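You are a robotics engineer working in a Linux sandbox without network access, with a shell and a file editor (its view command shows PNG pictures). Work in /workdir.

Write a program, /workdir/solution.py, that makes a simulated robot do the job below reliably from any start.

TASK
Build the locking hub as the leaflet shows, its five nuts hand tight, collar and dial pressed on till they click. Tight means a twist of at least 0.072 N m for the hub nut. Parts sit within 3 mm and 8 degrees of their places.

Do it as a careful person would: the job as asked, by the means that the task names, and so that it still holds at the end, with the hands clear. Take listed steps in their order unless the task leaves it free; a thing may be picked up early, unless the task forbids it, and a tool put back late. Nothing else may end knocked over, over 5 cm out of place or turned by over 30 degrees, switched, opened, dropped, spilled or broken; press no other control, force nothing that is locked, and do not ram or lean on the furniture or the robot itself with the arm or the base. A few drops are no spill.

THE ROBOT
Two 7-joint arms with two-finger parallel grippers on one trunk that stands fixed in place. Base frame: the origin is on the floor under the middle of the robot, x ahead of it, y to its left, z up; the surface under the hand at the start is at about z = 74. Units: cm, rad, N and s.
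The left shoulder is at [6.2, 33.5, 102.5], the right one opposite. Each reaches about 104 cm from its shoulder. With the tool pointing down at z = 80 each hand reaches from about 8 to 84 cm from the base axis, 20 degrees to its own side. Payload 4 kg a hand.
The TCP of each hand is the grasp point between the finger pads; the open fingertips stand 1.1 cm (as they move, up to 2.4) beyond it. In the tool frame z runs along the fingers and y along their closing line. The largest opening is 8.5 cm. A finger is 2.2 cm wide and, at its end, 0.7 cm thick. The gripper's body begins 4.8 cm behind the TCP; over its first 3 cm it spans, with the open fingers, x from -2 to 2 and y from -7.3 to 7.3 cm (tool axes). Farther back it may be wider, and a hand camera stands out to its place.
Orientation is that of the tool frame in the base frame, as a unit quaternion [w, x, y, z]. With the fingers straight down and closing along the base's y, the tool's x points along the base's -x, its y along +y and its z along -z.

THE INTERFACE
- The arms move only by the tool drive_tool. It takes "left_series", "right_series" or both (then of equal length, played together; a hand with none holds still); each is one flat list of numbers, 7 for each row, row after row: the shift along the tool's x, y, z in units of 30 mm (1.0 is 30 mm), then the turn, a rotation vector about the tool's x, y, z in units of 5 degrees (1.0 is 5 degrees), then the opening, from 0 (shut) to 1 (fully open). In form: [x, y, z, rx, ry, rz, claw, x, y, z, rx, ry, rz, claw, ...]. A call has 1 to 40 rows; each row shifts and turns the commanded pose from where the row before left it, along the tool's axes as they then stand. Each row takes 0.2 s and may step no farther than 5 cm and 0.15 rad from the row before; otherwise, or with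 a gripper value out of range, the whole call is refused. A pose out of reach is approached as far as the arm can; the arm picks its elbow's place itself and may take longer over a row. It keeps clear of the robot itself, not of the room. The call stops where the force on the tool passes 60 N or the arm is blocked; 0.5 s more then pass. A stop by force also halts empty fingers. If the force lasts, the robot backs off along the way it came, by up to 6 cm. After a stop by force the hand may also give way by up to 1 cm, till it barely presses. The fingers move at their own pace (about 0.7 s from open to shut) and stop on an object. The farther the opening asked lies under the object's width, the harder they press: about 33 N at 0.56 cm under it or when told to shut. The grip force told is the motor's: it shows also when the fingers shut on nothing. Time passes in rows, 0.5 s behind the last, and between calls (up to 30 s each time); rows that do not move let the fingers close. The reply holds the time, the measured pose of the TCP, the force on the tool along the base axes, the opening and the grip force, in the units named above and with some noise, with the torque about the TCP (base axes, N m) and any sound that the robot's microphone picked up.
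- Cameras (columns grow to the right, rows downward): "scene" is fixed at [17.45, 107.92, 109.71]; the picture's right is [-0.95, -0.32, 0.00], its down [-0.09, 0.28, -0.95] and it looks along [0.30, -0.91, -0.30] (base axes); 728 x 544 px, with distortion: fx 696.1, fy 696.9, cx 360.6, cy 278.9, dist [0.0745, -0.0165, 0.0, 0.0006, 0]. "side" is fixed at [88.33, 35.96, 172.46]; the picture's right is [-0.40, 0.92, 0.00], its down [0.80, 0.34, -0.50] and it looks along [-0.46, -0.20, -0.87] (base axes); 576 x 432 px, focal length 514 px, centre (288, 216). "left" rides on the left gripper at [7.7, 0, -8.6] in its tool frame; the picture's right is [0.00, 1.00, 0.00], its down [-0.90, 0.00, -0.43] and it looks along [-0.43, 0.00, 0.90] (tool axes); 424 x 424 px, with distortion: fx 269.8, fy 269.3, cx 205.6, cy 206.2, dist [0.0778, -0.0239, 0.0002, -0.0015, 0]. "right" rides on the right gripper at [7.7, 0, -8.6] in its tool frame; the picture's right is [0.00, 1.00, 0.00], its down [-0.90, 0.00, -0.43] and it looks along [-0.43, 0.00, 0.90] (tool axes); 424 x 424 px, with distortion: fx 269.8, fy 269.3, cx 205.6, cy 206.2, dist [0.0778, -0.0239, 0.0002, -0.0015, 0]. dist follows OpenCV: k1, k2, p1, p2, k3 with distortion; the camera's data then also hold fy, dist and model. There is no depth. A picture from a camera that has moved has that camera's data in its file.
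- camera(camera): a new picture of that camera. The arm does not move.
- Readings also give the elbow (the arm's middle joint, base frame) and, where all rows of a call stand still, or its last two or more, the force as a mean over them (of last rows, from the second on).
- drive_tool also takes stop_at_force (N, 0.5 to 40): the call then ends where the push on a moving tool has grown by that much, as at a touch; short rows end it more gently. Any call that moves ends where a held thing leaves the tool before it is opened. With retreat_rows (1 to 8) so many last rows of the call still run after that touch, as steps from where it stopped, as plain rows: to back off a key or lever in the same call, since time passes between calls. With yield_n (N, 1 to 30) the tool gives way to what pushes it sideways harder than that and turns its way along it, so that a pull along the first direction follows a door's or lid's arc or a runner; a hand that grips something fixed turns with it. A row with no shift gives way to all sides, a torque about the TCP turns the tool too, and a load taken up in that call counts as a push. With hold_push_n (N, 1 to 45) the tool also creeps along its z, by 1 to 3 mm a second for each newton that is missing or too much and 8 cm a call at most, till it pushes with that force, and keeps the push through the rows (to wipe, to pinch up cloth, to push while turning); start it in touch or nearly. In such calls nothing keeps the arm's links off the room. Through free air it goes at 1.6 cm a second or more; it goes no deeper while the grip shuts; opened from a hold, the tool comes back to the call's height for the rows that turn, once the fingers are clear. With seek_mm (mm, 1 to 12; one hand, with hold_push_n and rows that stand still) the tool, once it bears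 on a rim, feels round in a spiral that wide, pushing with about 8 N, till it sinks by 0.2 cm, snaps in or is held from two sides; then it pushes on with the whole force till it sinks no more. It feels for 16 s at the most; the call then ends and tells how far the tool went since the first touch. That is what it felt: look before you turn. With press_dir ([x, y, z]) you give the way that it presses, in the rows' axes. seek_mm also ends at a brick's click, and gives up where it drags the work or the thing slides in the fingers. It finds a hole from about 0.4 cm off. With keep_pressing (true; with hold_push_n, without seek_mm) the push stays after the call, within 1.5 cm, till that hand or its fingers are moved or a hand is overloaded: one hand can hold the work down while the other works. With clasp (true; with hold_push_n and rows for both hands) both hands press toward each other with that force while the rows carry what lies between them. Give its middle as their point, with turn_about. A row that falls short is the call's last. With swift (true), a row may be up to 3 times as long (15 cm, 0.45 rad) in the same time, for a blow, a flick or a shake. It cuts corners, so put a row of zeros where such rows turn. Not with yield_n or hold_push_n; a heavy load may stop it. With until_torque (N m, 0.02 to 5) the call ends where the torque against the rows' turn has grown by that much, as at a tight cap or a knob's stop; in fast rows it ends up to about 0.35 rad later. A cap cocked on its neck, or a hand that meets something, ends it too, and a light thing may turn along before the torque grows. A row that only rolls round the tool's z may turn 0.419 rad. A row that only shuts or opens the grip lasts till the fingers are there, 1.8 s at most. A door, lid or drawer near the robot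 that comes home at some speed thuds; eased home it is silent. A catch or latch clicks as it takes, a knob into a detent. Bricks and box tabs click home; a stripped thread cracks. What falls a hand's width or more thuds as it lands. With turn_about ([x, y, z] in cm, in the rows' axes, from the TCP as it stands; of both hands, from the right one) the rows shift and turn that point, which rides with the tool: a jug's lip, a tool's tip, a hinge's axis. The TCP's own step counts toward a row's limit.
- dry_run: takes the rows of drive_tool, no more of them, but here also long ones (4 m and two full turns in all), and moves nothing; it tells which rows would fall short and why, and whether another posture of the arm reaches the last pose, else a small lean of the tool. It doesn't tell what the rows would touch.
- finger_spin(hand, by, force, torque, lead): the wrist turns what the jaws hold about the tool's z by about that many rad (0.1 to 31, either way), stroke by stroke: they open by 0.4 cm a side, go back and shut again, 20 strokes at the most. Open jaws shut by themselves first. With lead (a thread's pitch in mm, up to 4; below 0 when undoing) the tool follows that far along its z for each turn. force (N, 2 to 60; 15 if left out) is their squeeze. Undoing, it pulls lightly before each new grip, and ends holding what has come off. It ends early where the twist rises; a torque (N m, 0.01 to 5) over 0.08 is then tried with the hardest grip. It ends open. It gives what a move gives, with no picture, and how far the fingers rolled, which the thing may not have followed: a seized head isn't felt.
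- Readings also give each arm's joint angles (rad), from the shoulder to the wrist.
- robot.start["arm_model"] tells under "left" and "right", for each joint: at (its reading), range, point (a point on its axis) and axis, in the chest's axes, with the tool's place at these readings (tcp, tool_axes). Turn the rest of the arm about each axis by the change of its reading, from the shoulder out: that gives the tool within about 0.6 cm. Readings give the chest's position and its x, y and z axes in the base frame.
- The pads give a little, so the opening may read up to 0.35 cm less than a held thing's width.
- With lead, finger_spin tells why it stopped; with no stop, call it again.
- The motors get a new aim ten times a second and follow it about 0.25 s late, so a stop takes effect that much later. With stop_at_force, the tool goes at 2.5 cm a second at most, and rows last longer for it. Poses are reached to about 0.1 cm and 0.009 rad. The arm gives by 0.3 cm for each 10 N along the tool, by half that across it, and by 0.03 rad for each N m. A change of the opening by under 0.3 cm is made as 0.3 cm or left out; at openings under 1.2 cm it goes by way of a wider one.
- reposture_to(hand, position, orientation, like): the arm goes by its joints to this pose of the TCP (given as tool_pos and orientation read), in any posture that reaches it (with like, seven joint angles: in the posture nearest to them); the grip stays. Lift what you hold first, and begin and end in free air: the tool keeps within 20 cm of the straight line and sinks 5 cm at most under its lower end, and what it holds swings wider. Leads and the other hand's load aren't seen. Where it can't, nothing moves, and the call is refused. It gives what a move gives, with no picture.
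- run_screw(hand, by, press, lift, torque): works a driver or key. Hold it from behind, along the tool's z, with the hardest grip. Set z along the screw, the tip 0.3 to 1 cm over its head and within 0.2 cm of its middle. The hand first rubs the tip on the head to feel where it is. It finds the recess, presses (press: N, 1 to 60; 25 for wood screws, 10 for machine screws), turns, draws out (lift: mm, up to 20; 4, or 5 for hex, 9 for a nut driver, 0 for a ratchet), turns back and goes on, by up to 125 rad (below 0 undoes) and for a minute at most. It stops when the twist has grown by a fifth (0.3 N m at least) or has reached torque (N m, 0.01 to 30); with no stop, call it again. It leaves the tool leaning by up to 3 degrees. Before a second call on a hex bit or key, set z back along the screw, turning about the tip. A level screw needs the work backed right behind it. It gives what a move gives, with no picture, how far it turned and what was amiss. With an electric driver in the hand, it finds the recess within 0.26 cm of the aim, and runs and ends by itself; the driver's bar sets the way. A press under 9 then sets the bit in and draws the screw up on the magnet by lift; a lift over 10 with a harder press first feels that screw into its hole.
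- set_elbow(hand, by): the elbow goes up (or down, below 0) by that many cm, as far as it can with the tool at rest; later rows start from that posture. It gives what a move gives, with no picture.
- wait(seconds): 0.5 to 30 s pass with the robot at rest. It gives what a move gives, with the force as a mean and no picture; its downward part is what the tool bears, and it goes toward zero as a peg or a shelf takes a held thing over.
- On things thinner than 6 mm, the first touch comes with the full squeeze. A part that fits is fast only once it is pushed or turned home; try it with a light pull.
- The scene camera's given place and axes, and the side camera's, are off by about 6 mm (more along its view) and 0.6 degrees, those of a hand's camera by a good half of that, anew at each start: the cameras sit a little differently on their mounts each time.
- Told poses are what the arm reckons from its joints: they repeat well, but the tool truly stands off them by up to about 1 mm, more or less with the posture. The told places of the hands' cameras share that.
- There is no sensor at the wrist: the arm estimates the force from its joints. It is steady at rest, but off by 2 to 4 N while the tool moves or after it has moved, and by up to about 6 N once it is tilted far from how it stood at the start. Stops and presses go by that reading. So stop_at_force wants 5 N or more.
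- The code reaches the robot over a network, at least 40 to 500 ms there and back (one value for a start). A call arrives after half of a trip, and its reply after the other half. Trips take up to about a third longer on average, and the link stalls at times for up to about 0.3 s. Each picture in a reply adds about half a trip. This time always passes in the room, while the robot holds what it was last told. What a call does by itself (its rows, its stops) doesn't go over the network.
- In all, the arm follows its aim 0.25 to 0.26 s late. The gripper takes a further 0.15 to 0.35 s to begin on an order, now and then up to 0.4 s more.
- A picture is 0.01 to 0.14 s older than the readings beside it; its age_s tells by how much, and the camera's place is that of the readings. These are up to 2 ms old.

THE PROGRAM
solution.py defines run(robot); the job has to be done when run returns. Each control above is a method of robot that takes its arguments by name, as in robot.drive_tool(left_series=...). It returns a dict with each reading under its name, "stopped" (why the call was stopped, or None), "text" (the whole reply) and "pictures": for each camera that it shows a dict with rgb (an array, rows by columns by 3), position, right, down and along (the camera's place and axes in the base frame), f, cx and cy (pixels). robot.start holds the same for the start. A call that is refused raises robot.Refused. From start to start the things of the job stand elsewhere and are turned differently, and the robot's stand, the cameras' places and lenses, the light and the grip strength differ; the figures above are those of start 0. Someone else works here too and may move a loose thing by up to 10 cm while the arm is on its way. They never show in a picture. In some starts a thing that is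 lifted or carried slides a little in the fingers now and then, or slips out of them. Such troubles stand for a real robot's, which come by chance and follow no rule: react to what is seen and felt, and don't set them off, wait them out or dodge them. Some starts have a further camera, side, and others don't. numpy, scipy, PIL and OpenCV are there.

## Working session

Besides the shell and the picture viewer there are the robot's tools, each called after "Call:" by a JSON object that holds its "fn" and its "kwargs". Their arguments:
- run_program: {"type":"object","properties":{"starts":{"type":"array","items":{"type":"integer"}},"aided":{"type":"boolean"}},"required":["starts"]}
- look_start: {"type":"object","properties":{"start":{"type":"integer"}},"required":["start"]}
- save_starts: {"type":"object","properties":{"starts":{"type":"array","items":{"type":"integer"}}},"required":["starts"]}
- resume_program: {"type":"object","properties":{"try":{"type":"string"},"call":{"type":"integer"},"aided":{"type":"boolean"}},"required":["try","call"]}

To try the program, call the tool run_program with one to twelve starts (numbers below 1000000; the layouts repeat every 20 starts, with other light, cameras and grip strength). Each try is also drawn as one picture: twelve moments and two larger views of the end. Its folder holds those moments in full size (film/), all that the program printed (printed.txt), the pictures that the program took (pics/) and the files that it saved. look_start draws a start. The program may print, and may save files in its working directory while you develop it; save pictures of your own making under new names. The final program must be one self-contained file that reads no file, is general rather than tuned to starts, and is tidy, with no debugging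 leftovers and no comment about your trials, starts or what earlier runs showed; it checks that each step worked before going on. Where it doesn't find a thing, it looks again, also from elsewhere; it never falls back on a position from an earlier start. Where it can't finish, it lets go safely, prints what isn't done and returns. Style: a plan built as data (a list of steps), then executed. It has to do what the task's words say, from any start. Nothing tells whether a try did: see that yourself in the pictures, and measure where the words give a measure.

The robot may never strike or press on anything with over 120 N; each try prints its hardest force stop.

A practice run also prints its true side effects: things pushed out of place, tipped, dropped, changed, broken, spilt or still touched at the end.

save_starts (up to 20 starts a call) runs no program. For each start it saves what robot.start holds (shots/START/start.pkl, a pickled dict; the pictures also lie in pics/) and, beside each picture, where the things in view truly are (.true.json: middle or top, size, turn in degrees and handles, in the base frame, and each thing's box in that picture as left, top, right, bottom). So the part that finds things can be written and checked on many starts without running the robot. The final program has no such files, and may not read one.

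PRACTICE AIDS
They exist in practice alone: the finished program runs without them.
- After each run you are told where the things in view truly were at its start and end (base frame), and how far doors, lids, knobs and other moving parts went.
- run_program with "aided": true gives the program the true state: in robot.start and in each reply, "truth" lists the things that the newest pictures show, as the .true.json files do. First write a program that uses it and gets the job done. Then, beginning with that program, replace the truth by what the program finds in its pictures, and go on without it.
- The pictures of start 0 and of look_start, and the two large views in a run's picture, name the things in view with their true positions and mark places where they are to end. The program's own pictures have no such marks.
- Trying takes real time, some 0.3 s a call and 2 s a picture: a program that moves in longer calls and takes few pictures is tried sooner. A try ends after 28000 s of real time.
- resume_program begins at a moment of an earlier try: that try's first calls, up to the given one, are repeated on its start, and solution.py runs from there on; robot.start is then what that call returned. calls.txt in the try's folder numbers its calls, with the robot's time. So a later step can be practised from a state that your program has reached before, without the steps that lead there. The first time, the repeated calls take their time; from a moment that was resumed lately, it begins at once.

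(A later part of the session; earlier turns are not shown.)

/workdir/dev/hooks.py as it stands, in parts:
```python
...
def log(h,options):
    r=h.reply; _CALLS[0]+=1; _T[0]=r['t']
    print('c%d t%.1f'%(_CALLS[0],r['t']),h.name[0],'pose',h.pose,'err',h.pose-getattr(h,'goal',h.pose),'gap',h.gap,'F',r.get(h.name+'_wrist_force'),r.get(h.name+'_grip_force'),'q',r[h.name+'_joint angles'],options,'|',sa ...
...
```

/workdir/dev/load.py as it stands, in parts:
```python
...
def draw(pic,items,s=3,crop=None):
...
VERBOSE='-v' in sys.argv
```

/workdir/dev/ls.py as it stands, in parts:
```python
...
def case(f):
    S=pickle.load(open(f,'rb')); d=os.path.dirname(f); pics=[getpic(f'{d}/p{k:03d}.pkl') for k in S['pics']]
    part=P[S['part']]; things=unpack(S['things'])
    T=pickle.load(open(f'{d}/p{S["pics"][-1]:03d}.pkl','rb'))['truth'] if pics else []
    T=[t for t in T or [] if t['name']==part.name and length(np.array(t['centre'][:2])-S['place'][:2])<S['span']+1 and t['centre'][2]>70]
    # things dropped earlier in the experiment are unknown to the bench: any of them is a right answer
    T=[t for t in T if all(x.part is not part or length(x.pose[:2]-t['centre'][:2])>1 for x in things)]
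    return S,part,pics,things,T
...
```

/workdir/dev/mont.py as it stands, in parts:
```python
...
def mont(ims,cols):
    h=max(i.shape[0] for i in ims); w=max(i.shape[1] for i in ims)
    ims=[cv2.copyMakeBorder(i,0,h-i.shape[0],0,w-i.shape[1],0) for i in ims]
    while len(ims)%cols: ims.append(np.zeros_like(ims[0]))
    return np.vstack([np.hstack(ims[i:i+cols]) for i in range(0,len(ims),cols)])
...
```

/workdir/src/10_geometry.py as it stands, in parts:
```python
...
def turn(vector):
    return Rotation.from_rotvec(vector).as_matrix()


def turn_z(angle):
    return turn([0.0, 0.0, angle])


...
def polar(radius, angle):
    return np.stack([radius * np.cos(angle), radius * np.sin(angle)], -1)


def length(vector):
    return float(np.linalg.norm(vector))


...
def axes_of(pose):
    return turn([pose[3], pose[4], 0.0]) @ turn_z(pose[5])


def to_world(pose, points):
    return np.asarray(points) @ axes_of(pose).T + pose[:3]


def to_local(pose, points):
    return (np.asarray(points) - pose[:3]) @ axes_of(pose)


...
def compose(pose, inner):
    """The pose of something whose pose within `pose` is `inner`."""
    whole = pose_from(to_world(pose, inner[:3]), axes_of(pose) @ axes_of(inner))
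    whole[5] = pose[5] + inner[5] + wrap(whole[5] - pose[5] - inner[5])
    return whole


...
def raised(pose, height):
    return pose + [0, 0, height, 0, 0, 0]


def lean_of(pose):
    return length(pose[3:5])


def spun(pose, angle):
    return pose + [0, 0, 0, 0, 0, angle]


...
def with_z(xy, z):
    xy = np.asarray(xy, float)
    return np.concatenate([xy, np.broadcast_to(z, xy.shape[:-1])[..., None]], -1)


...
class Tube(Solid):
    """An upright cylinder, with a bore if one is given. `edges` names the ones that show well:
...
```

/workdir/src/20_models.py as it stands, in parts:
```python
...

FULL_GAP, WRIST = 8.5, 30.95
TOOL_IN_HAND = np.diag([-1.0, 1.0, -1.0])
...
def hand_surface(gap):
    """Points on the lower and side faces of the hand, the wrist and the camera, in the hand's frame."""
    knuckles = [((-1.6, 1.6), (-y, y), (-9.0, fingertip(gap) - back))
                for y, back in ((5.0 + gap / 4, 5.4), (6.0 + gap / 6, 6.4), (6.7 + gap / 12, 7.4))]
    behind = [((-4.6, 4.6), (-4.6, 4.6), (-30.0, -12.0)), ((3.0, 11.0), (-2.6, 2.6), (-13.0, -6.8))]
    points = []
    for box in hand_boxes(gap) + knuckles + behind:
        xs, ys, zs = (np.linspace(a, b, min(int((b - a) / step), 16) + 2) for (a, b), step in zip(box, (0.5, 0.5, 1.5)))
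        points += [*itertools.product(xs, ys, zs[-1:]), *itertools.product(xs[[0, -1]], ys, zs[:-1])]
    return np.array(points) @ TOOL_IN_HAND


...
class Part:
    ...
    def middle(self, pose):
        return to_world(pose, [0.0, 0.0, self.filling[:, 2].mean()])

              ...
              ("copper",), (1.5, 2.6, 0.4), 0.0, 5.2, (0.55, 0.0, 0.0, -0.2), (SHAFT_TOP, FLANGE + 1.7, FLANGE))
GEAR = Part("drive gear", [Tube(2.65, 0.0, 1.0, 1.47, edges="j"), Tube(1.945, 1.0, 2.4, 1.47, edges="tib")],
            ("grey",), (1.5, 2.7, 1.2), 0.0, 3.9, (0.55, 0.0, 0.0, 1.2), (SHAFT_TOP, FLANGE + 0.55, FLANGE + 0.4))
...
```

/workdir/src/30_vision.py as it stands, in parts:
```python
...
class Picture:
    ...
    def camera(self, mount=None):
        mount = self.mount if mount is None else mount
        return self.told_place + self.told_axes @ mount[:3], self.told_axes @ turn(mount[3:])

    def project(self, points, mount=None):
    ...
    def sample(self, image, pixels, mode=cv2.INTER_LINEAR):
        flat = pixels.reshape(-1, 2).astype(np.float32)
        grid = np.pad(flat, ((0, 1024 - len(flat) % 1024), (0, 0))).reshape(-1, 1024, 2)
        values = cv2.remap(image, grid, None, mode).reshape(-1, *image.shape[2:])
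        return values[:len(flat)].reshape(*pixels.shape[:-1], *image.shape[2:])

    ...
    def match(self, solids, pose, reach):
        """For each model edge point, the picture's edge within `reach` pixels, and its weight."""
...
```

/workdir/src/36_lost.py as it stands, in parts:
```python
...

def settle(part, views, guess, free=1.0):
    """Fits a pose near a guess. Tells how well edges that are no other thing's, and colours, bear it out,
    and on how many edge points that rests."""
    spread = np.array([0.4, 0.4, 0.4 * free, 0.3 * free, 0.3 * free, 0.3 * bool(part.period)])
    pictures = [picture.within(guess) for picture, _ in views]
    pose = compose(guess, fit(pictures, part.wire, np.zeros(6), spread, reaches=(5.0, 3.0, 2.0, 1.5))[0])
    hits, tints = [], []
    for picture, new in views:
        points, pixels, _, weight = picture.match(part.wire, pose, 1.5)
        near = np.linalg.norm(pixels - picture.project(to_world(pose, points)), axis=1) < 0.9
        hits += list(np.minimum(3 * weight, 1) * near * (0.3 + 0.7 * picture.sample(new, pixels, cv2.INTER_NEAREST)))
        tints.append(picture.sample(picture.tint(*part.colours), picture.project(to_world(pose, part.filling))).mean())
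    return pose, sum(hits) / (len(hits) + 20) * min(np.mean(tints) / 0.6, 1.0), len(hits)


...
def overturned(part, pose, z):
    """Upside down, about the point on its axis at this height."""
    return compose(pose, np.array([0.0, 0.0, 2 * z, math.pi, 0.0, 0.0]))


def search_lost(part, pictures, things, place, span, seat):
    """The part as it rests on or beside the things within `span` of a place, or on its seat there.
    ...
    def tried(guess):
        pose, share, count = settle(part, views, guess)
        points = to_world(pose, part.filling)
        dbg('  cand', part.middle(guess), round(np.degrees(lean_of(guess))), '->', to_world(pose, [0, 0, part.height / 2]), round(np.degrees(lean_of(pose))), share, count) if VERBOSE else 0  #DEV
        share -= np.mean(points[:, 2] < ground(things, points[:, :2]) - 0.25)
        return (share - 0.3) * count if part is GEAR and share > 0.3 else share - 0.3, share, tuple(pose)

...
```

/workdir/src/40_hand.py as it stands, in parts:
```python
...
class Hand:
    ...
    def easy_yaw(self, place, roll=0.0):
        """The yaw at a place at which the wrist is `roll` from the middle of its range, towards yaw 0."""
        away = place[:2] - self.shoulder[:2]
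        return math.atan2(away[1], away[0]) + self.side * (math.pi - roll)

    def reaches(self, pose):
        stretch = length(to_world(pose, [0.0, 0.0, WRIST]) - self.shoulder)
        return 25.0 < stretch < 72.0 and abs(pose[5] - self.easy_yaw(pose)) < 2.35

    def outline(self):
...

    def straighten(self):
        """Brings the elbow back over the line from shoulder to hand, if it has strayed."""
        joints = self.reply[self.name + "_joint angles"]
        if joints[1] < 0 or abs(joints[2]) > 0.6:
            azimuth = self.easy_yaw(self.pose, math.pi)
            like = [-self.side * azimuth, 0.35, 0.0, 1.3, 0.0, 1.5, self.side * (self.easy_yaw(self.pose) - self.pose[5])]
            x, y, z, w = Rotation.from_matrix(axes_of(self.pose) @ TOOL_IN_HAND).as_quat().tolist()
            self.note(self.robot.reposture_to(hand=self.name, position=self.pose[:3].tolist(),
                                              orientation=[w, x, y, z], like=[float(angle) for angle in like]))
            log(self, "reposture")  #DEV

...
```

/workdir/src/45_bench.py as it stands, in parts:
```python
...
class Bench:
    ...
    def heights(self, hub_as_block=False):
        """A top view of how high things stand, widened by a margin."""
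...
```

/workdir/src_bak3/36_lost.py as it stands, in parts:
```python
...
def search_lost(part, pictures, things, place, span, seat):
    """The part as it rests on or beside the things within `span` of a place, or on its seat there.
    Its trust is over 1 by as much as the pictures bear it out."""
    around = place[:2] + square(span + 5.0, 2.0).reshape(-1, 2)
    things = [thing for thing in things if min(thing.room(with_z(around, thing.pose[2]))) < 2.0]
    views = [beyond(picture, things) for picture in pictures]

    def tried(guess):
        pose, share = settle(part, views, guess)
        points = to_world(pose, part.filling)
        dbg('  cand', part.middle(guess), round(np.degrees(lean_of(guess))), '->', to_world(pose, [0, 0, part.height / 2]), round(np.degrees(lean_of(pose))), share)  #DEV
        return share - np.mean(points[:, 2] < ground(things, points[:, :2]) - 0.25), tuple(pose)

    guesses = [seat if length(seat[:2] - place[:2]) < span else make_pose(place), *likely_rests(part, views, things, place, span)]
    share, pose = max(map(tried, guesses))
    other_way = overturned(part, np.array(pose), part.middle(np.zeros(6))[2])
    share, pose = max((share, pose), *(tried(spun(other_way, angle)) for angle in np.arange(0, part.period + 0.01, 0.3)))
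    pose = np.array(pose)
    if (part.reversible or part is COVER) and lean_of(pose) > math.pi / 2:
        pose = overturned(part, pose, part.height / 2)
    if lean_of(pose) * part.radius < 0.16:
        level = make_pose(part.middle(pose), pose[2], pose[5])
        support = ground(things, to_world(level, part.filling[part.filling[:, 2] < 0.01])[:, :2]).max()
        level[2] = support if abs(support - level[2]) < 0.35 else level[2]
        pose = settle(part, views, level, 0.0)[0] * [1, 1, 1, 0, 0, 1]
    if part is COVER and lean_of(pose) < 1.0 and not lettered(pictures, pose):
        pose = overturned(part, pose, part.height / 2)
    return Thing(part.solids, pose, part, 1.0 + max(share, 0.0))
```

View /workdir/dev/a.png

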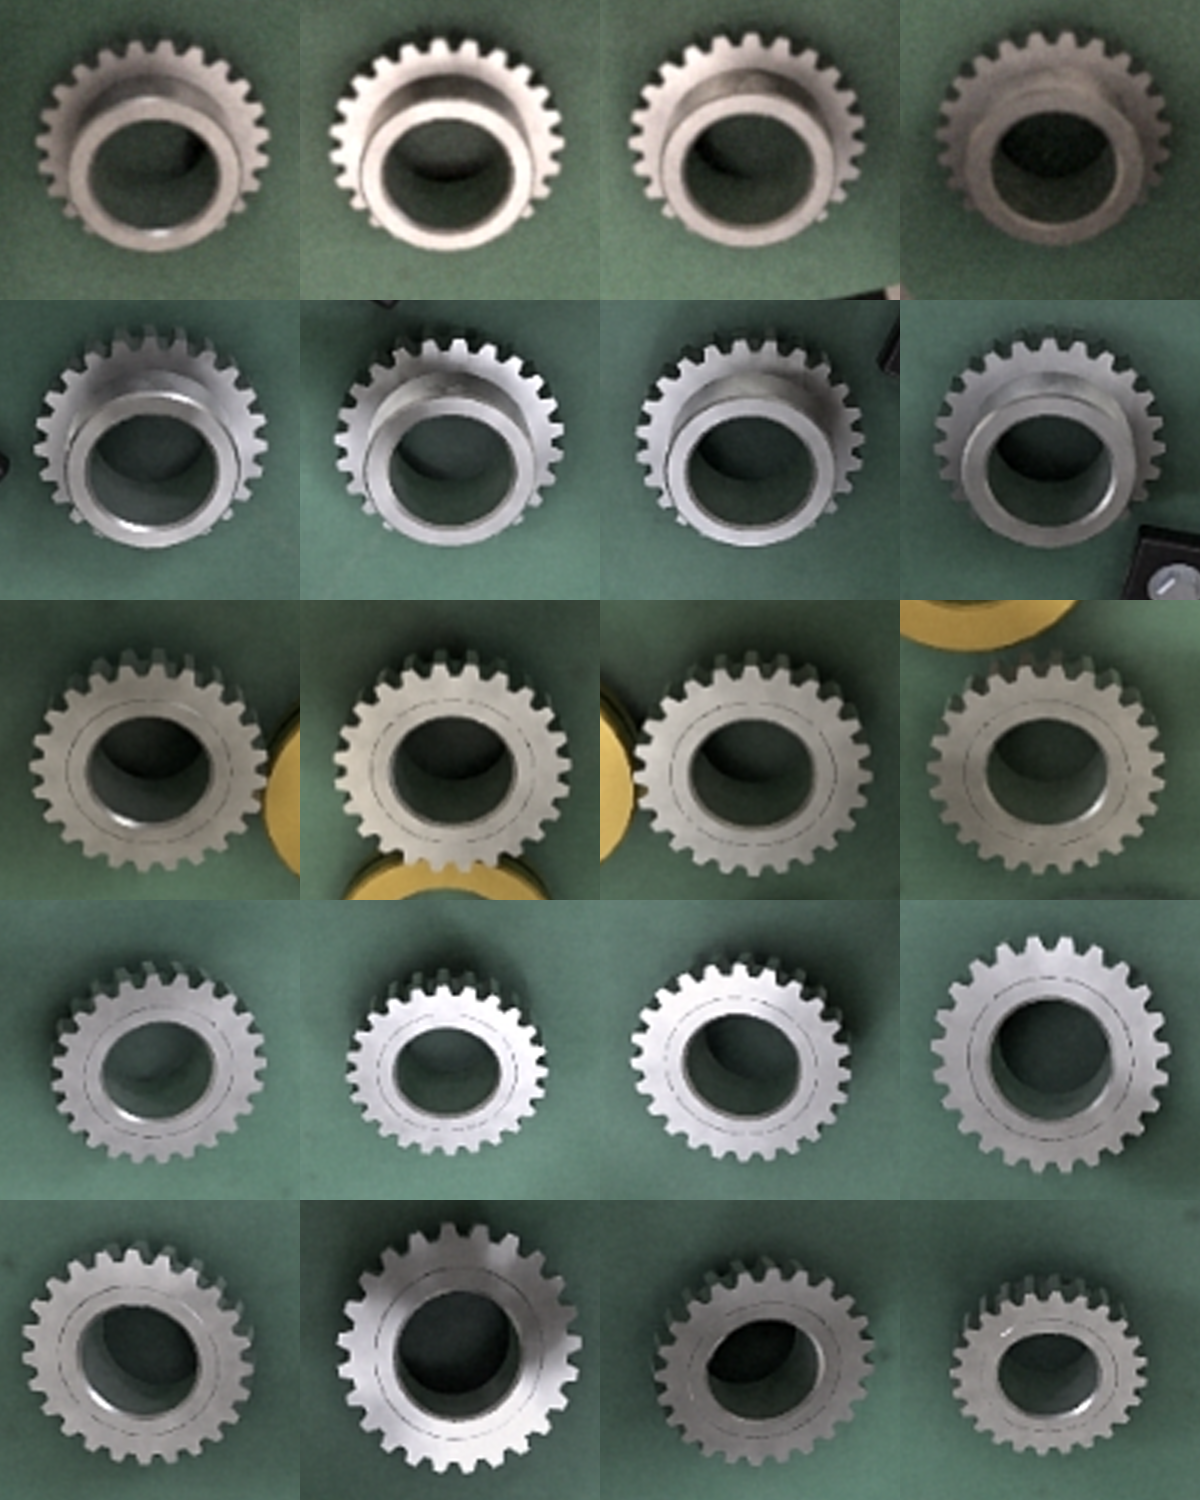

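```bash
cd /workdir/dev && cat > g.py <<'E'
from ls import *
def teeth(pictures,pose,n=24,r=2.5):
    angles=np.linspace(0,2*math.pi,192,False); w=[]
    for picture in pictures:
        face=float(to_local(pose,picture.camera()[0])[2]>0.5)
        level=picture.sample(picture.rgb,picture.project(to_world(pose,with_z(polar(r,angles),face)))).mean(1)
        w.append(np.mean(np.log(level+10)*np.exp(n*1j*angles)))
    return abs(np.mean(w)),np.mean(np.abs(w))
for f in sorted(open('gear_a.txt').read().split()+open('gear_b.txt').read().split()):
    S,part,pics,things,T=case('/workdir/runs/'+f+'.pkl'); pose=S['pose']
    if not pics: continue
    print(f[-8:],'%.2f'%S['share'],round(np.degrees(lean_of(pose))),T and T[0]['tilt'],np.array([teeth(pics,pose,n)[0] for n in (22,24,26,28)]),np.array(teeth(pics,pose)),np.array(teeth(pics,overturned(GEAR,pose,1.2))),np.array([teeth(pics,pose,24,r)[0] for r in (2.3,2.4,2.6)]))
E
python g.py
```

```text
t83/s036 0.00 0 90 [0.005 0.001 0.002 0.003] [0.001 0.007] [0.004 0.012] [0.004 0.002 0.004]
t83/s040 0.00 0 90 [0.013 0.009 0.001 0.003] [0.009 0.011] [0.006 0.01 ] [0.003 0.004 0.008]
t91/s062 0.75 179 [] [0.004 0.043 0.    0.001] [0.043 0.043] [0.018 0.02 ] [0.001 0.003 0.146]
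t91/s066 0.18 81 [] [0.003 0.007 0.007 0.008] [0.007 0.008] [0.003 0.01 ] [0.008 0.007 0.004]
t91/s076 0.74 180 [] [0.004 0.045 0.001 0.002] [0.045 0.045] [0.025 0.026] [0.001 0.001 0.151]
t92/s064 0.73 180 0 [0.006 0.029 0.003 0.01 ] [0.029 0.03 ] [0.043 0.043] [0.023 0.025 0.03 ]
t92/s068 0.81 179 180 [0.006 0.038 0.003 0.002] [0.038 0.038] [0.028 0.031] [0.001 0.002 0.176]
t92/s081 0.82 179 [] [0.005 0.033 0.003 0.002] [0.033 0.033] [0.038 0.04 ] [0.001 0.003 0.184]
t92/s085 0.18 95 [] [0.009 0.004 0.008 0.007] [0.004 0.014] [0.011 0.018] [0.008 0.005 0.003]
t92/s095 0.88 179 180 [0.005 0.032 0.001 0.002] [0.032 0.032] [0.044 0.045] [0.001 0.002 0.185]
t92/s099 0.40 111 [] [0.003 0.004 0.008 0.003] [0.004 0.017] [0.    0.007] [0.007 0.006 0.006]
t92/s109 0.82 179 180 [0.008 0.03  0.001 0.002] [0.03 0.03] [0.044 0.046] [0.001 0.002 0.173]
t92/s113 0.34 87 [] [0.008 0.006 0.007 0.005] [0.006 0.014] [0.006 0.011] [0.005 0.004 0.005]
t93/s062 0.79 179 180 [0.01  0.055 0.002 0.002] [0.055 0.055] [0.053 0.054] [0.    0.001 0.206]
t93/s066 0.37 99 [] [0.005 0.007 0.004 0.003] [0.007 0.01 ] [0.006 0.014] [0.004 0.006 0.007]
t93/s076 0.78 179 [] [0.02  0.049 0.    0.   ] [0.049 0.049] [0.047 0.047] [0.    0.001 0.187]
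t93/s080 0.12 94 [] [0.007 0.004 0.005 0.008] [0.004 0.007] [0.003 0.012] [0.002 0.003 0.007]
t94/s058 0.27 110 [] [0.007 0.006 0.004 0.006] [0.006 0.012] [0.002 0.004] [0.008 0.007 0.005]
t94/s062 0.27 100 [] [0.011 0.011 0.005 0.003] [0.011 0.011] [0.004 0.007] [0.006 0.007 0.009]
t94/s066 0.03 123 [] [0.001 0.002 0.001 0.001] [0.002 0.002] [0.01  0.015] [0.    0.    0.001]
t94/s070 0.42 97 [] [0.009 0.006 0.005 0.008] [0.006 0.012] [0.002 0.003] [0.01  0.009 0.006]
t94/s074 0.33 107 [] [0.009 0.004 0.006 0.007] [0.004 0.013] [0.007 0.01 ] [0.004 0.007 0.002]
t94/s078 0.27 74 [] [0.004 0.001 0.001 0.003] [0.001 0.004] [0.009 0.016] [0.002 0.003 0.003]
t94/s082 0.25 124 [] [0.008 0.002 0.002 0.005] [0.002 0.009] [0.002 0.008] [0.009 0.005 0.004]
t94/s086 0.00 177 [] [0.001 0.001 0.002 0.001] [0.001 0.001] [0.    0.001] [0.001 0.002 0.001]
t94/s090 0.38 118 [] [0.006 0.003 0.005 0.004] [0.003 0.005] [0.002 0.003] [0.003 0.003 0.003]
t94/s100 0.23 109 [] [0.006 0.004 0.003 0.003] [0.004 0.007] [0.003 0.005] [0.002 0.004 0.004]
t95/s138 0.79 180 0 [0.003 0.033 0.006 0.016] [0.033 0.033] [0.045 0.045] [0.026 0.032 0.037]
t95/s142 0.80 179 180 [0.008 0.058 0.003 0.003] [0.058 0.058] [0.027 0.033] [0.001 0.002 0.22 ]
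t95/s146 0.29 68 [] [0.004 0.011 0.005 0.001] [0.011 0.016] [0.012 0.019] [0.004 0.008 0.008]
t95/s156 0.84 180 180 [0.005 0.038 0.002 0.002] [0.038 0.038] [0.049 0.05 ] [0.001 0.002 0.182]
t95/s160 0.32 111 180 [0.007 0.001 0.002 0.003] [0.001 0.01 ] [0.003 0.01 ] [0.005 0.002 0.004]
t95/s170 0.71 180 180 [0.008 0.036 0.003 0.002] [0.036 0.036] [0.045 0.046] [0.001 0.002 0.164]
```

```bash
cd /workdir/dev && sed -i 's/^    print(f\[-8:\].*/    if S["share"]>0.3 or T: print(f[-8:],"%.2f"%S["share"],round(np.degrees(lean_of(pose))),T and T[0]["tilt"],np.array([teeth(pics,pose,24,r)[0] for r in (2.6,2.7,2.8,2.9,3.0)]),np.array([teeth(pics,overturned(GEAR,pose,1.2),24,r)[0] for r in (2.6,2.7,2.8,2.9,3.0)]),T and T[0]["size"])/' g.py && python g.py; grep -A2 "grasp.*True 5.3" ../runs/020_start92/motion.txt | head -0; grep -E "gap 5\.[0-9]+ .* (2|3)[0-9]\.[0-9] q" ../runs/020_start92/motion.txt | awk '{for(i=1;i<NF;i++) if($i=="gap") print $(i+1)}' | sort | uniq -c
```

```text
t83/s036 0.00 0 90 [0.004 0.004 0.003 0.003 0.003] [0.004 0.004 0.004 0.001 0.002] [5.6, 5.6, 2.4]
t83/s040 0.00 0 90 [0.008 0.007 0.007 0.006 0.007] [0.007 0.006 0.006 0.005 0.007] [5.6, 5.6, 2.4]
t91/s062 0.75 179 [] [0.146 0.205 0.169 0.065 0.015] [0.031 0.032 0.029 0.026 0.025] []
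t91/s076 0.74 180 [] [0.151 0.211 0.174 0.063 0.012] [0.038 0.037 0.034 0.031 0.03 ] []
t92/s064 0.73 180 0 [0.03  0.03  0.022 0.    0.027] [0.159 0.221 0.185 0.056 0.008] [5.6, 5.6, 2.4]
t92/s068 0.81 179 180 [0.176 0.221 0.174 0.044 0.01 ] [0.016 0.009 0.012 0.01  0.005] [5.6, 5.6, 2.4]
t92/s081 0.82 179 [] [0.184 0.223 0.181 0.043 0.016] [0.046 0.035 0.031 0.03  0.028] []
t92/s095 0.88 179 180 [0.185 0.225 0.183 0.043 0.013] [0.047 0.037 0.034 0.034 0.032] [5.6, 5.6, 2.4]
t92/s099 0.40 111 [] [0.006 0.011 0.009 0.009 0.007] [0.002 0.005 0.008 0.011 0.011] []
t92/s109 0.82 179 180 [0.173 0.219 0.178 0.048 0.014] [0.046 0.035 0.031 0.03  0.03 ] [5.6, 5.6, 2.4]
t92/s113 0.34 87 [] [0.005 0.008 0.008 0.007 0.006] [0.009 0.01  0.014 0.015 0.013] []
t93/s062 0.79 179 180 [0.206 0.257 0.193 0.05  0.011] [0.049 0.036 0.033 0.035 0.034] [5.6, 5.6, 2.4]
t93/s066 0.37 99 [] [0.007 0.004 0.004 0.009 0.012] [0.012 0.009 0.013 0.018 0.014] []
t93/s076 0.78 179 [] [0.187 0.239 0.185 0.06  0.02 ] [0.048 0.035 0.031 0.035 0.031] []
t94/s070 0.42 97 [] [0.006 0.008 0.007 0.01  0.016] [0.002 0.003 0.007 0.002 0.001] []
t94/s074 0.33 107 [] [0.002 0.005 0.009 0.01  0.01 ] [0.007 0.009 0.008 0.006 0.002] []
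t94/s090 0.38 118 [] [0.003 0.004 0.006 0.004 0.005] [0.003 0.001 0.001 0.001 0.001] []
t95/s138 0.79 180 0 [0.037 0.037 0.021 0.013 0.038] [0.198 0.237 0.183 0.037 0.011] [5.6, 5.6, 2.4]
t95/s142 0.80 179 180 [0.22  0.258 0.187 0.044 0.013] [0.018 0.003 0.006 0.005 0.006] [5.6, 5.6, 2.4]
t95/s156 0.84 180 180 [0.182 0.233 0.184 0.054 0.014] [0.051 0.038 0.029 0.033 0.031] [5.6, 5.6, 2.4]
t95/s160 0.32 111 180 [0.004 0.006 0.008 0.008 0.009] [0.003 0.006 0.004 0.005 0.011] [5.6, 5.6, 2.4]
t95/s170 0.71 180 180 [0.164 0.217 0.175 0.056 0.016] [0.05  0.04  0.034 0.034 0.031] [5.6, 5.6, 2.4]
     17 5.03
      6 5.44
     12 5.55
     12 5.59
```

```bash
cd /workdir && cp src_bak3/36_lost.py src/ && python - <<'E'
def sub(f,a,b,n=1):
    s=open(f).read(); assert s.count(a)>=1,(f,a); open(f,'w').write(s.replace(a,b) if n==0 else s.replace(a,b,n))
sub('src/20_models.py','[Tube(2.65, 0.0, 1.0, 1.47, edges="j")','[Tube(2.8, 0.0, 1.0, 1.47, edges="j")')
f='src/36_lost.py'
sub(f,'''def settle(part, views, guess, free=1.0):''','''def toothed(picture, pose):
    """How strongly the brightness waves with the gear's 24 teeth where this pose puts them."""
    angles = np.linspace(0, 2 * math.pi, 192, False)
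    face = GEAR.solids[0].z1 * (to_local(pose, picture.camera()[0])[2] > 0.5)
    level = picture.sample(picture.rgb, picture.project(to_world(pose, with_z(polar(2.68, angles), face)))).mean(1)
    return abs(np.mean(np.log(level + 10) * np.exp(24j * angles)))


def settle(part, views, guess, free=1.0):''')
sub(f,'''    return pose, sum(hits) / (len(hits) + 20) * min(np.mean(tints) / 0.6, 1.0)''','''    teeth = 0.5 + 4 * max(toothed(picture, pose) for picture, _ in views) if part is GEAR else 1.0
    return pose, sum(hits) / (len(hits) + 20) * min(np.mean(tints) / 0.6, 1.0) * min(teeth, 1.0)''')
sub(f,'''round(np.degrees(lean_of(pose))), share)  #DEV''','''round(np.degrees(lean_of(pose))), share) if VERBOSE else 0  #DEV''')
sub(f,'''    other_way = overturned(part, np.array(pose), part.middle(np.zeros(6))[2])
    share, pose = max((share, pose), *(tried(spun(other_way, angle)) for angle in np.arange(0, part.period + 0.01, 0.3)))
''','''    other_ways = [overturned(part, np.array(pose), z) for z in (part.middle(np.zeros(6))[2], part.height / 2)]
    share, pose = max((share, pose), *(tried(spun(way, angle))
                                       for way in other_ways for angle in np.arange(0, part.period + 0.01, 0.3)))
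''')
E
cd dev; export OMP_NUM_THREADS=1; (python ls.py $(cat gear_a.txt) > a.out &  python ls.py $(cat gear_b.txt) > b.out; wait); sort a.out b.out
```

```text
art83/s036 e gear 13.0 0.25 [-0.9 -2.6  7.8] 91 | true [-1.  -2.5  7.9] 90 err 0.17  10s
art83/s040 e gear 2.5 0.45 [-1.1 -2.4  7.9] 89 | true [-1.  -2.5  7.9] 90 err 0.11  5s
art91/s062 e gear 5.5 0.75 [-7.7 28.6  1.2] 179 | true err -1.00  4s
art91/s066 e gear 4.15 0.09 [18.  26.9  2.9] 83 | true err -1.00  3s
art91/s076 e gear 5.25 0.74 [20.4 26.   1.2] 180 | true err -1.00  3s
art92/s064 e gear 4.15 0.73 [-18.1  -6.3   1.2] 0 | true [-18.2  -6.4   1.2] 0 err 0.10  4s
art92/s068 e gear 4.15 0.80 [ -0.8 -40.1   1.1] 179 | true [ -0.8 -40.1   1.2] 180 err 0.13  3s
art92/s081 e gear 4.15 0.82 [  7.2 -35.9   1.1] 179 | true err -1.00  3s
art92/s085 e gear 4.15 0.09 [ 20.7 -41.1   2.6] 96 | true err -1.00  2s
art92/s095 e gear 4.15 0.88 [ 22.8 -42.3   1.2] 179 | true [ 22.7 -42.4   1.2] 180 err 0.18  3s
art92/s099 e gear 4.15 0.22 [ 18.  -41.5   2.4] 54 | true err -1.00  3s
art92/s109 e gear 4.15 0.82 [ 18.8 -41.5   1.2] 179 | true [ 18.7 -41.6   1.2] 180 err 0.14  3s
art92/s113 e gear 4.15 0.18 [ 12.5 -36.9   2.9] 103 | true err -1.00  4s
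art93/s062 e gear 4.15 0.79 [ 1.1 25.4  1.2] 179 | true [ 1.1 25.5  1.2] 180 err 0.06  4s
art93/s066 e gear 4.15 0.20 [ 2.4 45.4  2.5] 118 | true err -1.00  4s
art93/s076 e gear 4.15 0.77 [ 3.3 45.8  1.1] 179 | true err -1.00  4s
art93/s080 e gear 4.15 0.11 [14.5 55.8  2.8] 93 | true err -1.00  3s
art94/s058 e gear 13.0 0.17 [-0.9  9.6  6. ] 111 | true err -1.00  11s
art94/s062 e gear 2.0 0.17 [-1.7 10.   5.7] 100 | true err -1.00  4s
art94/s066 e gear 11.0 0.02 [ -1.1 -28.6   5.6] 123 | true err -1.00  8s
art94/s070 e gear 9.4 0.17 [1.6 8.1 4.7] 120 | true err -1.00  10s
art94/s074 e gear 2.0 0.18 [-2.3  9.8  5.5] 104 | true err -1.00  4s
art94/s078 e gear 9.379999999999999 0.15 [15.8 41.3  3.4] 95 | true err -1.00  8s
art94/s082 e gear 2.0 0.16 [10.5 45.9  3.9] 95 | true err -1.00  4s
art94/s086 e gear 7.2 0.00 [-6.2 37.1  3.1] 72 | true err -1.00  2s
art94/s090 e gear 6.57 0.22 [-23.7 -32.9   2.8] 118 | true err -1.00  7s
art94/s100 e gear 13.0 0.13 [ 7. -1.  5.] 96 | true err -1.00  12s
art95/s138 e gear 4.15 0.74 [-11.4  10.6   1.2] 0 | true [-11.4  10.6   1.2] 0 err 0.01  7s
art95/s142 e gear 4.15 0.81 [ 7.8 27.5  1.2] 179 | true [ 7.8 27.5  1.2] 180 err 0.06  4s
art95/s146 e gear 4.15 0.19 [12.5 24.9  2.8] 89 | true err -1.00  3s
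art95/s156 e gear 4.15 0.84 [13.3 23.9  1.1] 180 | true [13.3 23.9  1.2] 180 err 0.09  4s
art95/s160 e gear 4.15 0.20 [11.6 30.   2.7] 106 | true [11.8 29.1  1.2] 180 err 1.74 BAD 4s
art95/s170 e gear 4.15 0.72 [11.8 29.1  1.1] 180 | true [11.8 29.1  1.2] 180 err 0.10  4s
```

```bash
cd /workdir/dev && cat > g.py <<'E'
from ls import *
ims=[]
for f in ['018_start83/s040','020_start94/s070']:
    S,part,pics,things,T=case('/workdir/runs/'+f+'.pkl'); seat=compose(S['hub'],raised(S['site'],part.heights[2]))
    pose=search_lost(part,pics,things,np.array(S['place']),S['span'],seat).pose; c=part.middle(pose)
    for p in pics:
        im=draw(p,[(part.wire,pose)],3); cc=p.project(c)*3
        ims.append(cv2.getRectSubPix(im,(300,300),(float(cc[0]),float(cc[1]))))
        angles=np.linspace(0,2*math.pi,192,False); eye=to_local(pose,p.camera()[0]); out=[]
        for r,z in ((2.68,0),(2.68,1),(2.75,0.5),(2.6,0.5)):
            level=np.log(p.sample(p.rgb,p.project(to_world(pose,with_z(polar(r,angles),z)))).mean(1)+10)
            w=(level*np.exp(24j*angles)).reshape(24,8).mean(1); 
            out.append(round(abs(w.mean()),3)); out.append(round(max(abs(np.roll(w,k)[:8].mean()) for k in range(24)),3))
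        print(eye,out)
cv2.imwrite('a.png',mont(ims,4))
E
python g.py
```

```text
[-7.073 17.298  3.794] [np.float64(0.017), np.float64(0.058), np.float64(0.02), np.float64(0.06), np.float64(0.005), np.float64(0.058), np.float64(0.011), np.float64(0.068)]
[-3.119 17.47  -6.136] [np.float64(0.039), np.float64(0.078), np.float64(0.031), np.float64(0.089), np.float64(0.021), np.float64(0.066), np.float64(0.019), np.float64(0.054)]
[ 7.255 17.448 -3.807] [np.float64(0.012), np.float64(0.041), np.float64(0.032), np.float64(0.082), np.float64(0.039), np.float64(0.1), np.float64(0.011), np.float64(0.053)]
[ 6.787 17.16   6.8  ] [np.float64(0.009), np.float64(0.043), np.float64(0.044), np.float64(0.09), np.float64(0.035), np.float64(0.092), np.float64(0.018), np.float64(0.086)]
[ 10.133  13.627 -13.077] [np.float64(0.004), np.float64(0.021), np.float64(0.007), np.float64(0.028), np.float64(0.006), np.float64(0.046), np.float64(0.013), np.float64(0.062)]
[-3.684 15.714 -9.674] [np.float64(0.008), np.float64(0.041), np.float64(0.01), np.float64(0.045), np.float64(0.015), np.float64(0.045), np.float64(0.006), np.float64(0.041)]
[-2.114 22.507  2.37 ] [np.float64(0.004), np.float64(0.019), np.float64(0.001), np.float64(0.006), np.float64(0.005), np.float64(0.021), np.float64(0.001), np.float64(0.011)]
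[12.006 23.16   3.077] [np.float64(0.002), np.float64(0.011), np.float64(0.003), np.float64(0.015), np.float64(0.008), np.float64(0.034), np.float64(0.003), np.float64(0.023)]
```

View /workdir/dev/a.png

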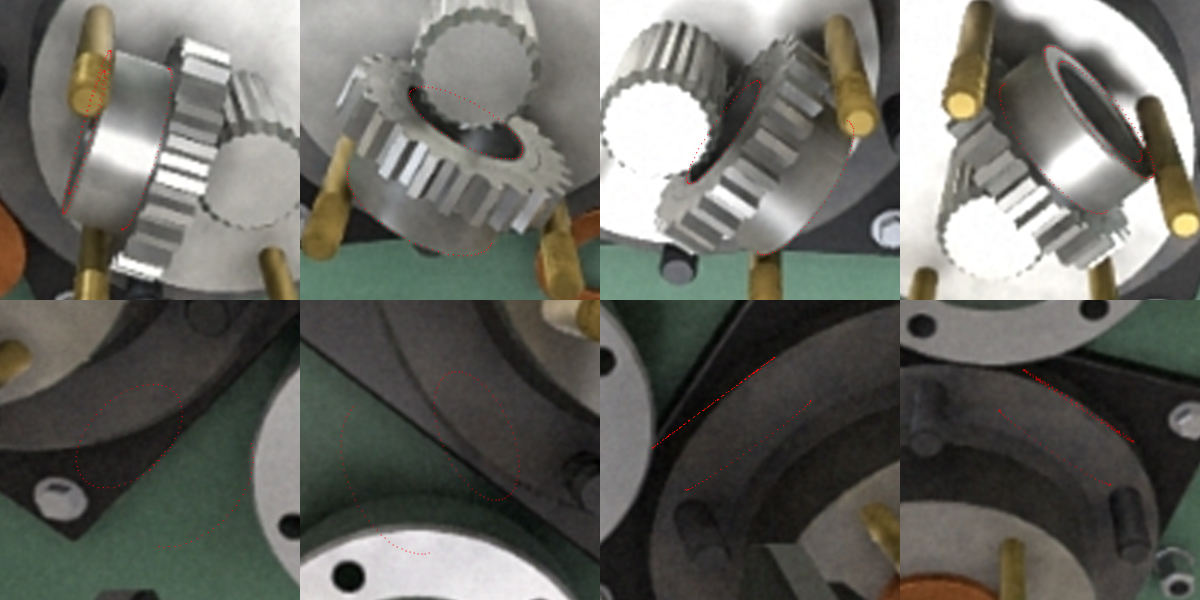

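```bash
cd /workdir && cat > dev/sub.py <<'E'
def sub(f,a,b,n=1):
    f='/workdir/src/'+f if '/' not in f else f
    s=open(f).read(); assert s.count(a)>=1,(f,a); open(f,'w').write(s.replace(a,b) if n==0 else s.replace(a,b,n))
E
cd dev && python - <<'E'
from sub import sub
f='36_lost.py'
sub(f,'''    """How strongly the brightness waves with the gear's 24 teeth where this pose puts them."""''','''    """How clearly the gear's 24 teeth show where this pose puts them: 1 or more if as well as they should."""''')
sub(f,'''np.exp(24j * angles)))''','''np.exp(24j * angles))) / (0.03 + 0.11 * abs(axes_of(pose)[2, 2]))''')
sub(f,'''teeth = 0.5 + 4 * max(''','''teeth = 0.5 + 0.5 * max(''')
sub('20_models.py','FULL_GAP, WRIST = 8.5, 30.95','FULL_GAP, WRIST, FOREARM, UPPER_ARM = 8.5, 30.95, 31.4, 42.1')
sub('20_models.py','behind = [((-4.6, 4.6), (-4.6, 4.6), (-30.0, -12.0))','behind = [((-5.2, 5.2), (-4.6, 4.6), (-34.0, -12.0))')
f='40_hand.py'
sub(f,'''        stretch = length(to_world(pose, [0.0, 0.0, WRIST]) - self.shoulder)
        return 25.0 < stretch < 72.0 and abs(pose[5] - self.easy_yaw(pose)) < 2.35
''','''        """Whether the arm takes this pose with its elbow up and its wrist neither bent back nor too far in."""
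        x, y, z = wrist = to_world(pose, [0.0, 0.0, WRIST]) - self.shoulder
        stretch = length(wrist)
        if not 25.0 < stretch < 72.0 or abs(pose[5] - self.easy_yaw(pose)) > 2.35:
            return False
        dip = math.acos((stretch ** 2 + FOREARM ** 2 - UPPER_ARM ** 2) / (2 * stretch * FOREARM)) - math.asin(z / stretch)
        ahead, aside, up = -axes_of(pose)[:, 2] @ turn_z(math.atan2(y, x)) @ turn([0.0, dip, 0.0])
        return lean_of(pose) < 0.2 or (ahead > -0.35 and up < 0.6 * abs(aside) - 0.25)

    def twisted(self):
        joints = np.abs(self.reply[self.name + "_joint angles"])
        return joints[2] > 0.9 or joints[4] > 1.0 or joints[6] > 2.9
''')
sub(f,'''    def straighten(self):
        """Brings the elbow back over the line from shoulder to hand, if it has strayed."""
        joints = self.reply[self.name + "_joint angles"]
        if joints[1] < 0 or abs(joints[2]) > 0.6:
            azimuth = self.easy_yaw(self.pose, math.pi)
            like = [-self.side * azimuth, 0.35, 0.0, 1.3, 0.0, 1.5, self.side * (self.easy_yaw(self.pose) - self.pose[5])]
''','''    def straighten(self):
        """Brings the elbow back over the line from shoulder to hand, if it has strayed."""
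        joints = self.reply[self.name + "_joint angles"]
        if joints[1] < 0 or abs(joints[2]) > 0.6:
            azimuth = self.easy_yaw(self.pose, math.pi)
            like = [-self.side * azimuth, 0.35, 0.0, 1.3, 0.0, 1.5, self.side * (self.easy_yaw(self.pose) - self.pose[5])]
''')
E
grep -h "reposture" ../runs/019*/motion.txt ../runs/020*/motion.txt | cut -c1-260 | head -30; python - <<'E'
import re,glob,numpy as np
Q=[]
for f in glob.glob('/workdir/runs/019*/motion.txt'):
    for l in open(f):
        m=re.match(r'c(\d+) t\S+ ([lr]) pose \[(.*?)\].* q \[(.*?)\]',l)
        if m and int(m[1])>8: Q.append([int(m[1]),m[2]=='l']+list(map(float,m[3].split()))+eval('['+m[4]+']'))
Q=np.array(Q); np.set_printoptions(suppress=True,precision=2,linewidth=200)
up=Q[np.hypot(Q[:,5],Q[:,6])<0.1]
for s in (0,1): print(np.percentile(up[up[:,1]==s][:,8:],[0,1,10,50,90,99,100],axis=0))
E
```

```text
c429 t1381.8 r pose [ 46.02  -54.07  107.78    0.004   0.     -2.014] err [ 0.02  -0.07  -0.22   0.004  0.     0.003] gap 8.53 F [0.9, 2.1, 2.3] 0.1 q [-0.497, 0.342, -0.01, 1.339, 0.0, 1.464, 1.616] reposture | 
c2 t7.0 r pose [ 46.06  -54.05  107.99    0.001  -0.002  -2.014] err [ 0.06  -0.05  -0.01   0.001 -0.002  0.003] gap 8.53 F [-1.1, 0.3, -0.2] 0.1 q [-0.49, 0.339, -0.003, 1.333, 0.0, 1.468, 1.614] reposture | 
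c2 t7.0 r pose [ 46.01  -54.05  107.9     0.008  -0.002  -2.017] err [ 0.01  -0.05  -0.1    0.008 -0.002  0.   ] gap 8.5 F [-1.2, 0.3, 0.2] 0.0 q [-0.497, 0.34, -0.005, 1.337, -0.007, 1.468, 1.616] reposture | 
c2 t7.5 r pose [ 46.01  -53.96  108.01    0.001  -0.002  -2.017] err [ 0.01   0.04   0.01   0.001 -0.002  0.   ] gap 8.51 F [0.1, -0.3, 0.2] 0.1 q [-0.496, 0.335, -0.012, 1.339, 0.003, 1.464, 1.606] reposture | 
c2 t7.2 r pose [ 45.97  -53.99  108.12    0.007   0.007  -2.02 ] err [-0.03   0.01   0.12   0.007  0.007 -0.003] gap 8.51 F [-0.1, 2.0, -1.0] 0.1 q [-0.497, 0.342, -0.012, 1.325, 0.002, 1.482, 1.607] reposture | 
c76 t164.9 r pose [ 46.22  -54.2   108.03   -0.008   0.005  -2.013] err [ 0.22  -0.2    0.03  -0.008  0.005  0.004] gap 8.51 F [0.9, 1.6, 1.5] 0.1 q [-0.482, 0.346, 0.0, 1.325, 0.009, 1.473, 1.611] reposture | 
c216 t496.3 r pose [ 46.09  -53.79  108.04   -0.007  -0.004  -2.023] err [ 0.09   0.21   0.04  -0.007 -0.004 -0.005] gap 8.51 F [-0.4, -0.6, -0.2] 0.1 q [-0.506, 0.333, -0.04, 1.342, 0.016, 1.459, 1.587] reposture | 
c268 t621.3 r pose [ 46.01  -54.02  108.      0.007   0.004  -2.023] err [ 0.01  -0.02   0.     0.007  0.004 -0.005] gap 8.51 F [-0.3, -0.1, 0.9] 0.1 q [-0.499, 0.342, -0.016, 1.328, 0.003, 1.477, 1.602] reposture | 
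c276 t646.2 l pose [ 45.7    53.99  107.59    0.001   0.006   2.024] err [-0.3   -0.01  -0.41   0.001  0.006  0.007] gap 8.51 F [1.0, 1.9, -1.1] 0.2 q [-0.483, 0.335, 0.007, 1.353, 0.002, 1.459, 1.606] reposture | 
c355 t843.5 r pose [ 46.05  -54.04  108.05   -0.002  -0.001  -2.013] err [ 0.05  -0.04   0.05  -0.002 -0.001  0.004] gap 8.51 F [0.7, 0.4, -1.2] 0.0 q [-0.494, 0.337, -0.01, 1.335, 0.005, 1.468, 1.613] reposture | 
c2 t7.2 r pose [ 45.92  -53.99  108.08    0.006   0.009  -2.017] err [-0.08   0.01   0.08   0.006  0.009  0.   ] gap 8.52 F [-0.5, -0.4, -1.1] 0.1 q [-0.496, 0.344, -0.009, 1.326, 0.0, 1.484, 1.613] reposture | 
c199 t465.9 l pose [ 45.9    54.13  107.83   -0.006   0.002   2.017] err [-0.1    0.13  -0.17  -0.006  0.002 -0.   ] gap 8.52 F [1.2, -1.5, -0.8] 0.0 q [-0.49, 0.339, 0.003, 1.339, -0.005, 1.466, 1.62] reposture | 
c243 t590.6 l pose [ 46.03   54.03  108.05   -0.     -0.004   2.02 ] err [ 0.03   0.03   0.05  -0.    -0.004  0.003] gap 8.52 F [1.7, -0.4, -1.3] 0.0 q [-0.49, 0.335, -0.003, 1.337, 0.0, 1.466, 1.609] reposture | 
c328 t859.3 r pose [ 46.02  -53.99  108.09    0.007  -0.003  -2.014] err [ 0.02   0.01   0.09   0.007 -0.003  0.003] gap 8.52 F [1.0, -0.6, -0.5] 0.1 q [-0.494, 0.339, -0.003, 1.333, -0.007, 1.471, 1.618] reposture | 
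c395 t1069.2 r pose [ 45.9   -53.93  108.11   -0.002   0.003  -2.024] err [-0.1    0.07   0.11  -0.002  0.003 -0.007] gap 8.52 F [0.3, -0.9, -0.7] 0.0 q [-0.489, 0.335, -0.005, 1.337, 0.005, 1.471, 1.6] reposture | 
c2 t6.8 r pose [ 45.95  -54.13  108.09   -0.003   0.001  -2.023] err [-0.05  -0.13   0.09  -0.003  0.001 -0.005] gap 8.53 F [-2.9, 0.6, -2.3] 0.0 q [-0.49, 0.337, -0.003, 1.333, 0.002, 1.471, 1.606] reposture | 
c314 t727.8 r pose [ 33.92  -67.97  107.92    0.008  -0.004  -2.435] err [-0.08   0.03  -0.08   0.008 -0.004 -0.001] gap 8.48 F [-0.6, 0.3, -1.6] 0.0 q [-0.911, 0.33, -0.007, 1.351, -0.005, 1.464, 1.611] reposture | 
c255 t625.5 r pose [ 45.93  -53.93  107.94   -0.004   0.002  -2.022] err [-0.07   0.07  -0.06  -0.004  0.002 -0.004] gap 8.53 F [-0.2, -1.2, -0.7] 0.1 q [-0.489, 0.335, -0.009, 1.342, 0.007, 1.464, 1.6] reposture | 
c396 t956.5 l pose [ 46.01   54.09  107.94   -0.002   0.004   2.023] err [ 0.01   0.09  -0.06  -0.002  0.004  0.005] gap 8.53 F [-1.0, -0.1, -2.5] 0.0 q [-0.49, 0.342, -0.005, 1.332, 0.002, 1.473, 1.604] reposture | 
c440 t1069.3 l pose [ 46.09   54.08  108.03   -0.      0.007   2.015] err [ 0.09   0.08   0.03  -0.     0.007 -0.002] gap 8.53 F [-1.4, -2.2, -3.4] 0.0 q [-0.492, 0.344, -0.01, 1.325, 0.005, 1.478, 1.607] reposture | 
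c484 t1189.0 l pose [ 46.25   53.83  108.06    0.001   0.002   2.013] err [ 0.25  -0.17   0.06   0.001  0.002 -0.004] gap 8.48 F [-2.9, 0.8, -1.1] 0.1 q [-0.48, 0.34, 0.0, 1.332, 0.002, 1.47, 1.609] reposture | 
[[-0.84  0.25 -0.85  0.02 -0.73  0.19 -3.06]
 [-0.62  0.34 -0.8   0.05 -0.53  0.3  -2.9 ]
 [ 0.    0.56 -0.56  0.89 -0.14  0.64 -0.37]
 [ 0.48  0.77 -0.21  1.39  0.18  1.06  1.12]
 [ 0.76  1.02  0.19  1.96  0.51  1.41  1.94]
 [ 1.13  1.3   0.67  2.36  0.66  1.77  2.38]
 [ 1.47  1.35  1.04  2.43  0.76  1.94  2.46]]
[[-0.72  0.17 -1.11  0.57 -0.71  0.19 -1.81]
 [-0.62  0.28 -0.95  0.7  -0.29  0.24 -1.11]
 [-0.11  0.46 -0.47  1.18 -0.12  0.45  0.25]
 [ 0.4   0.67 -0.1   1.52  0.07  0.96  1.38]
 [ 0.66  0.88  0.18  2.15  0.36  1.24  1.78]
 [ 0.84  1.16  0.44  2.38  0.74  1.63  2.92]
 [ 0.93  1.21  1.05  2.45  0.83  1.72  3.04]]
```

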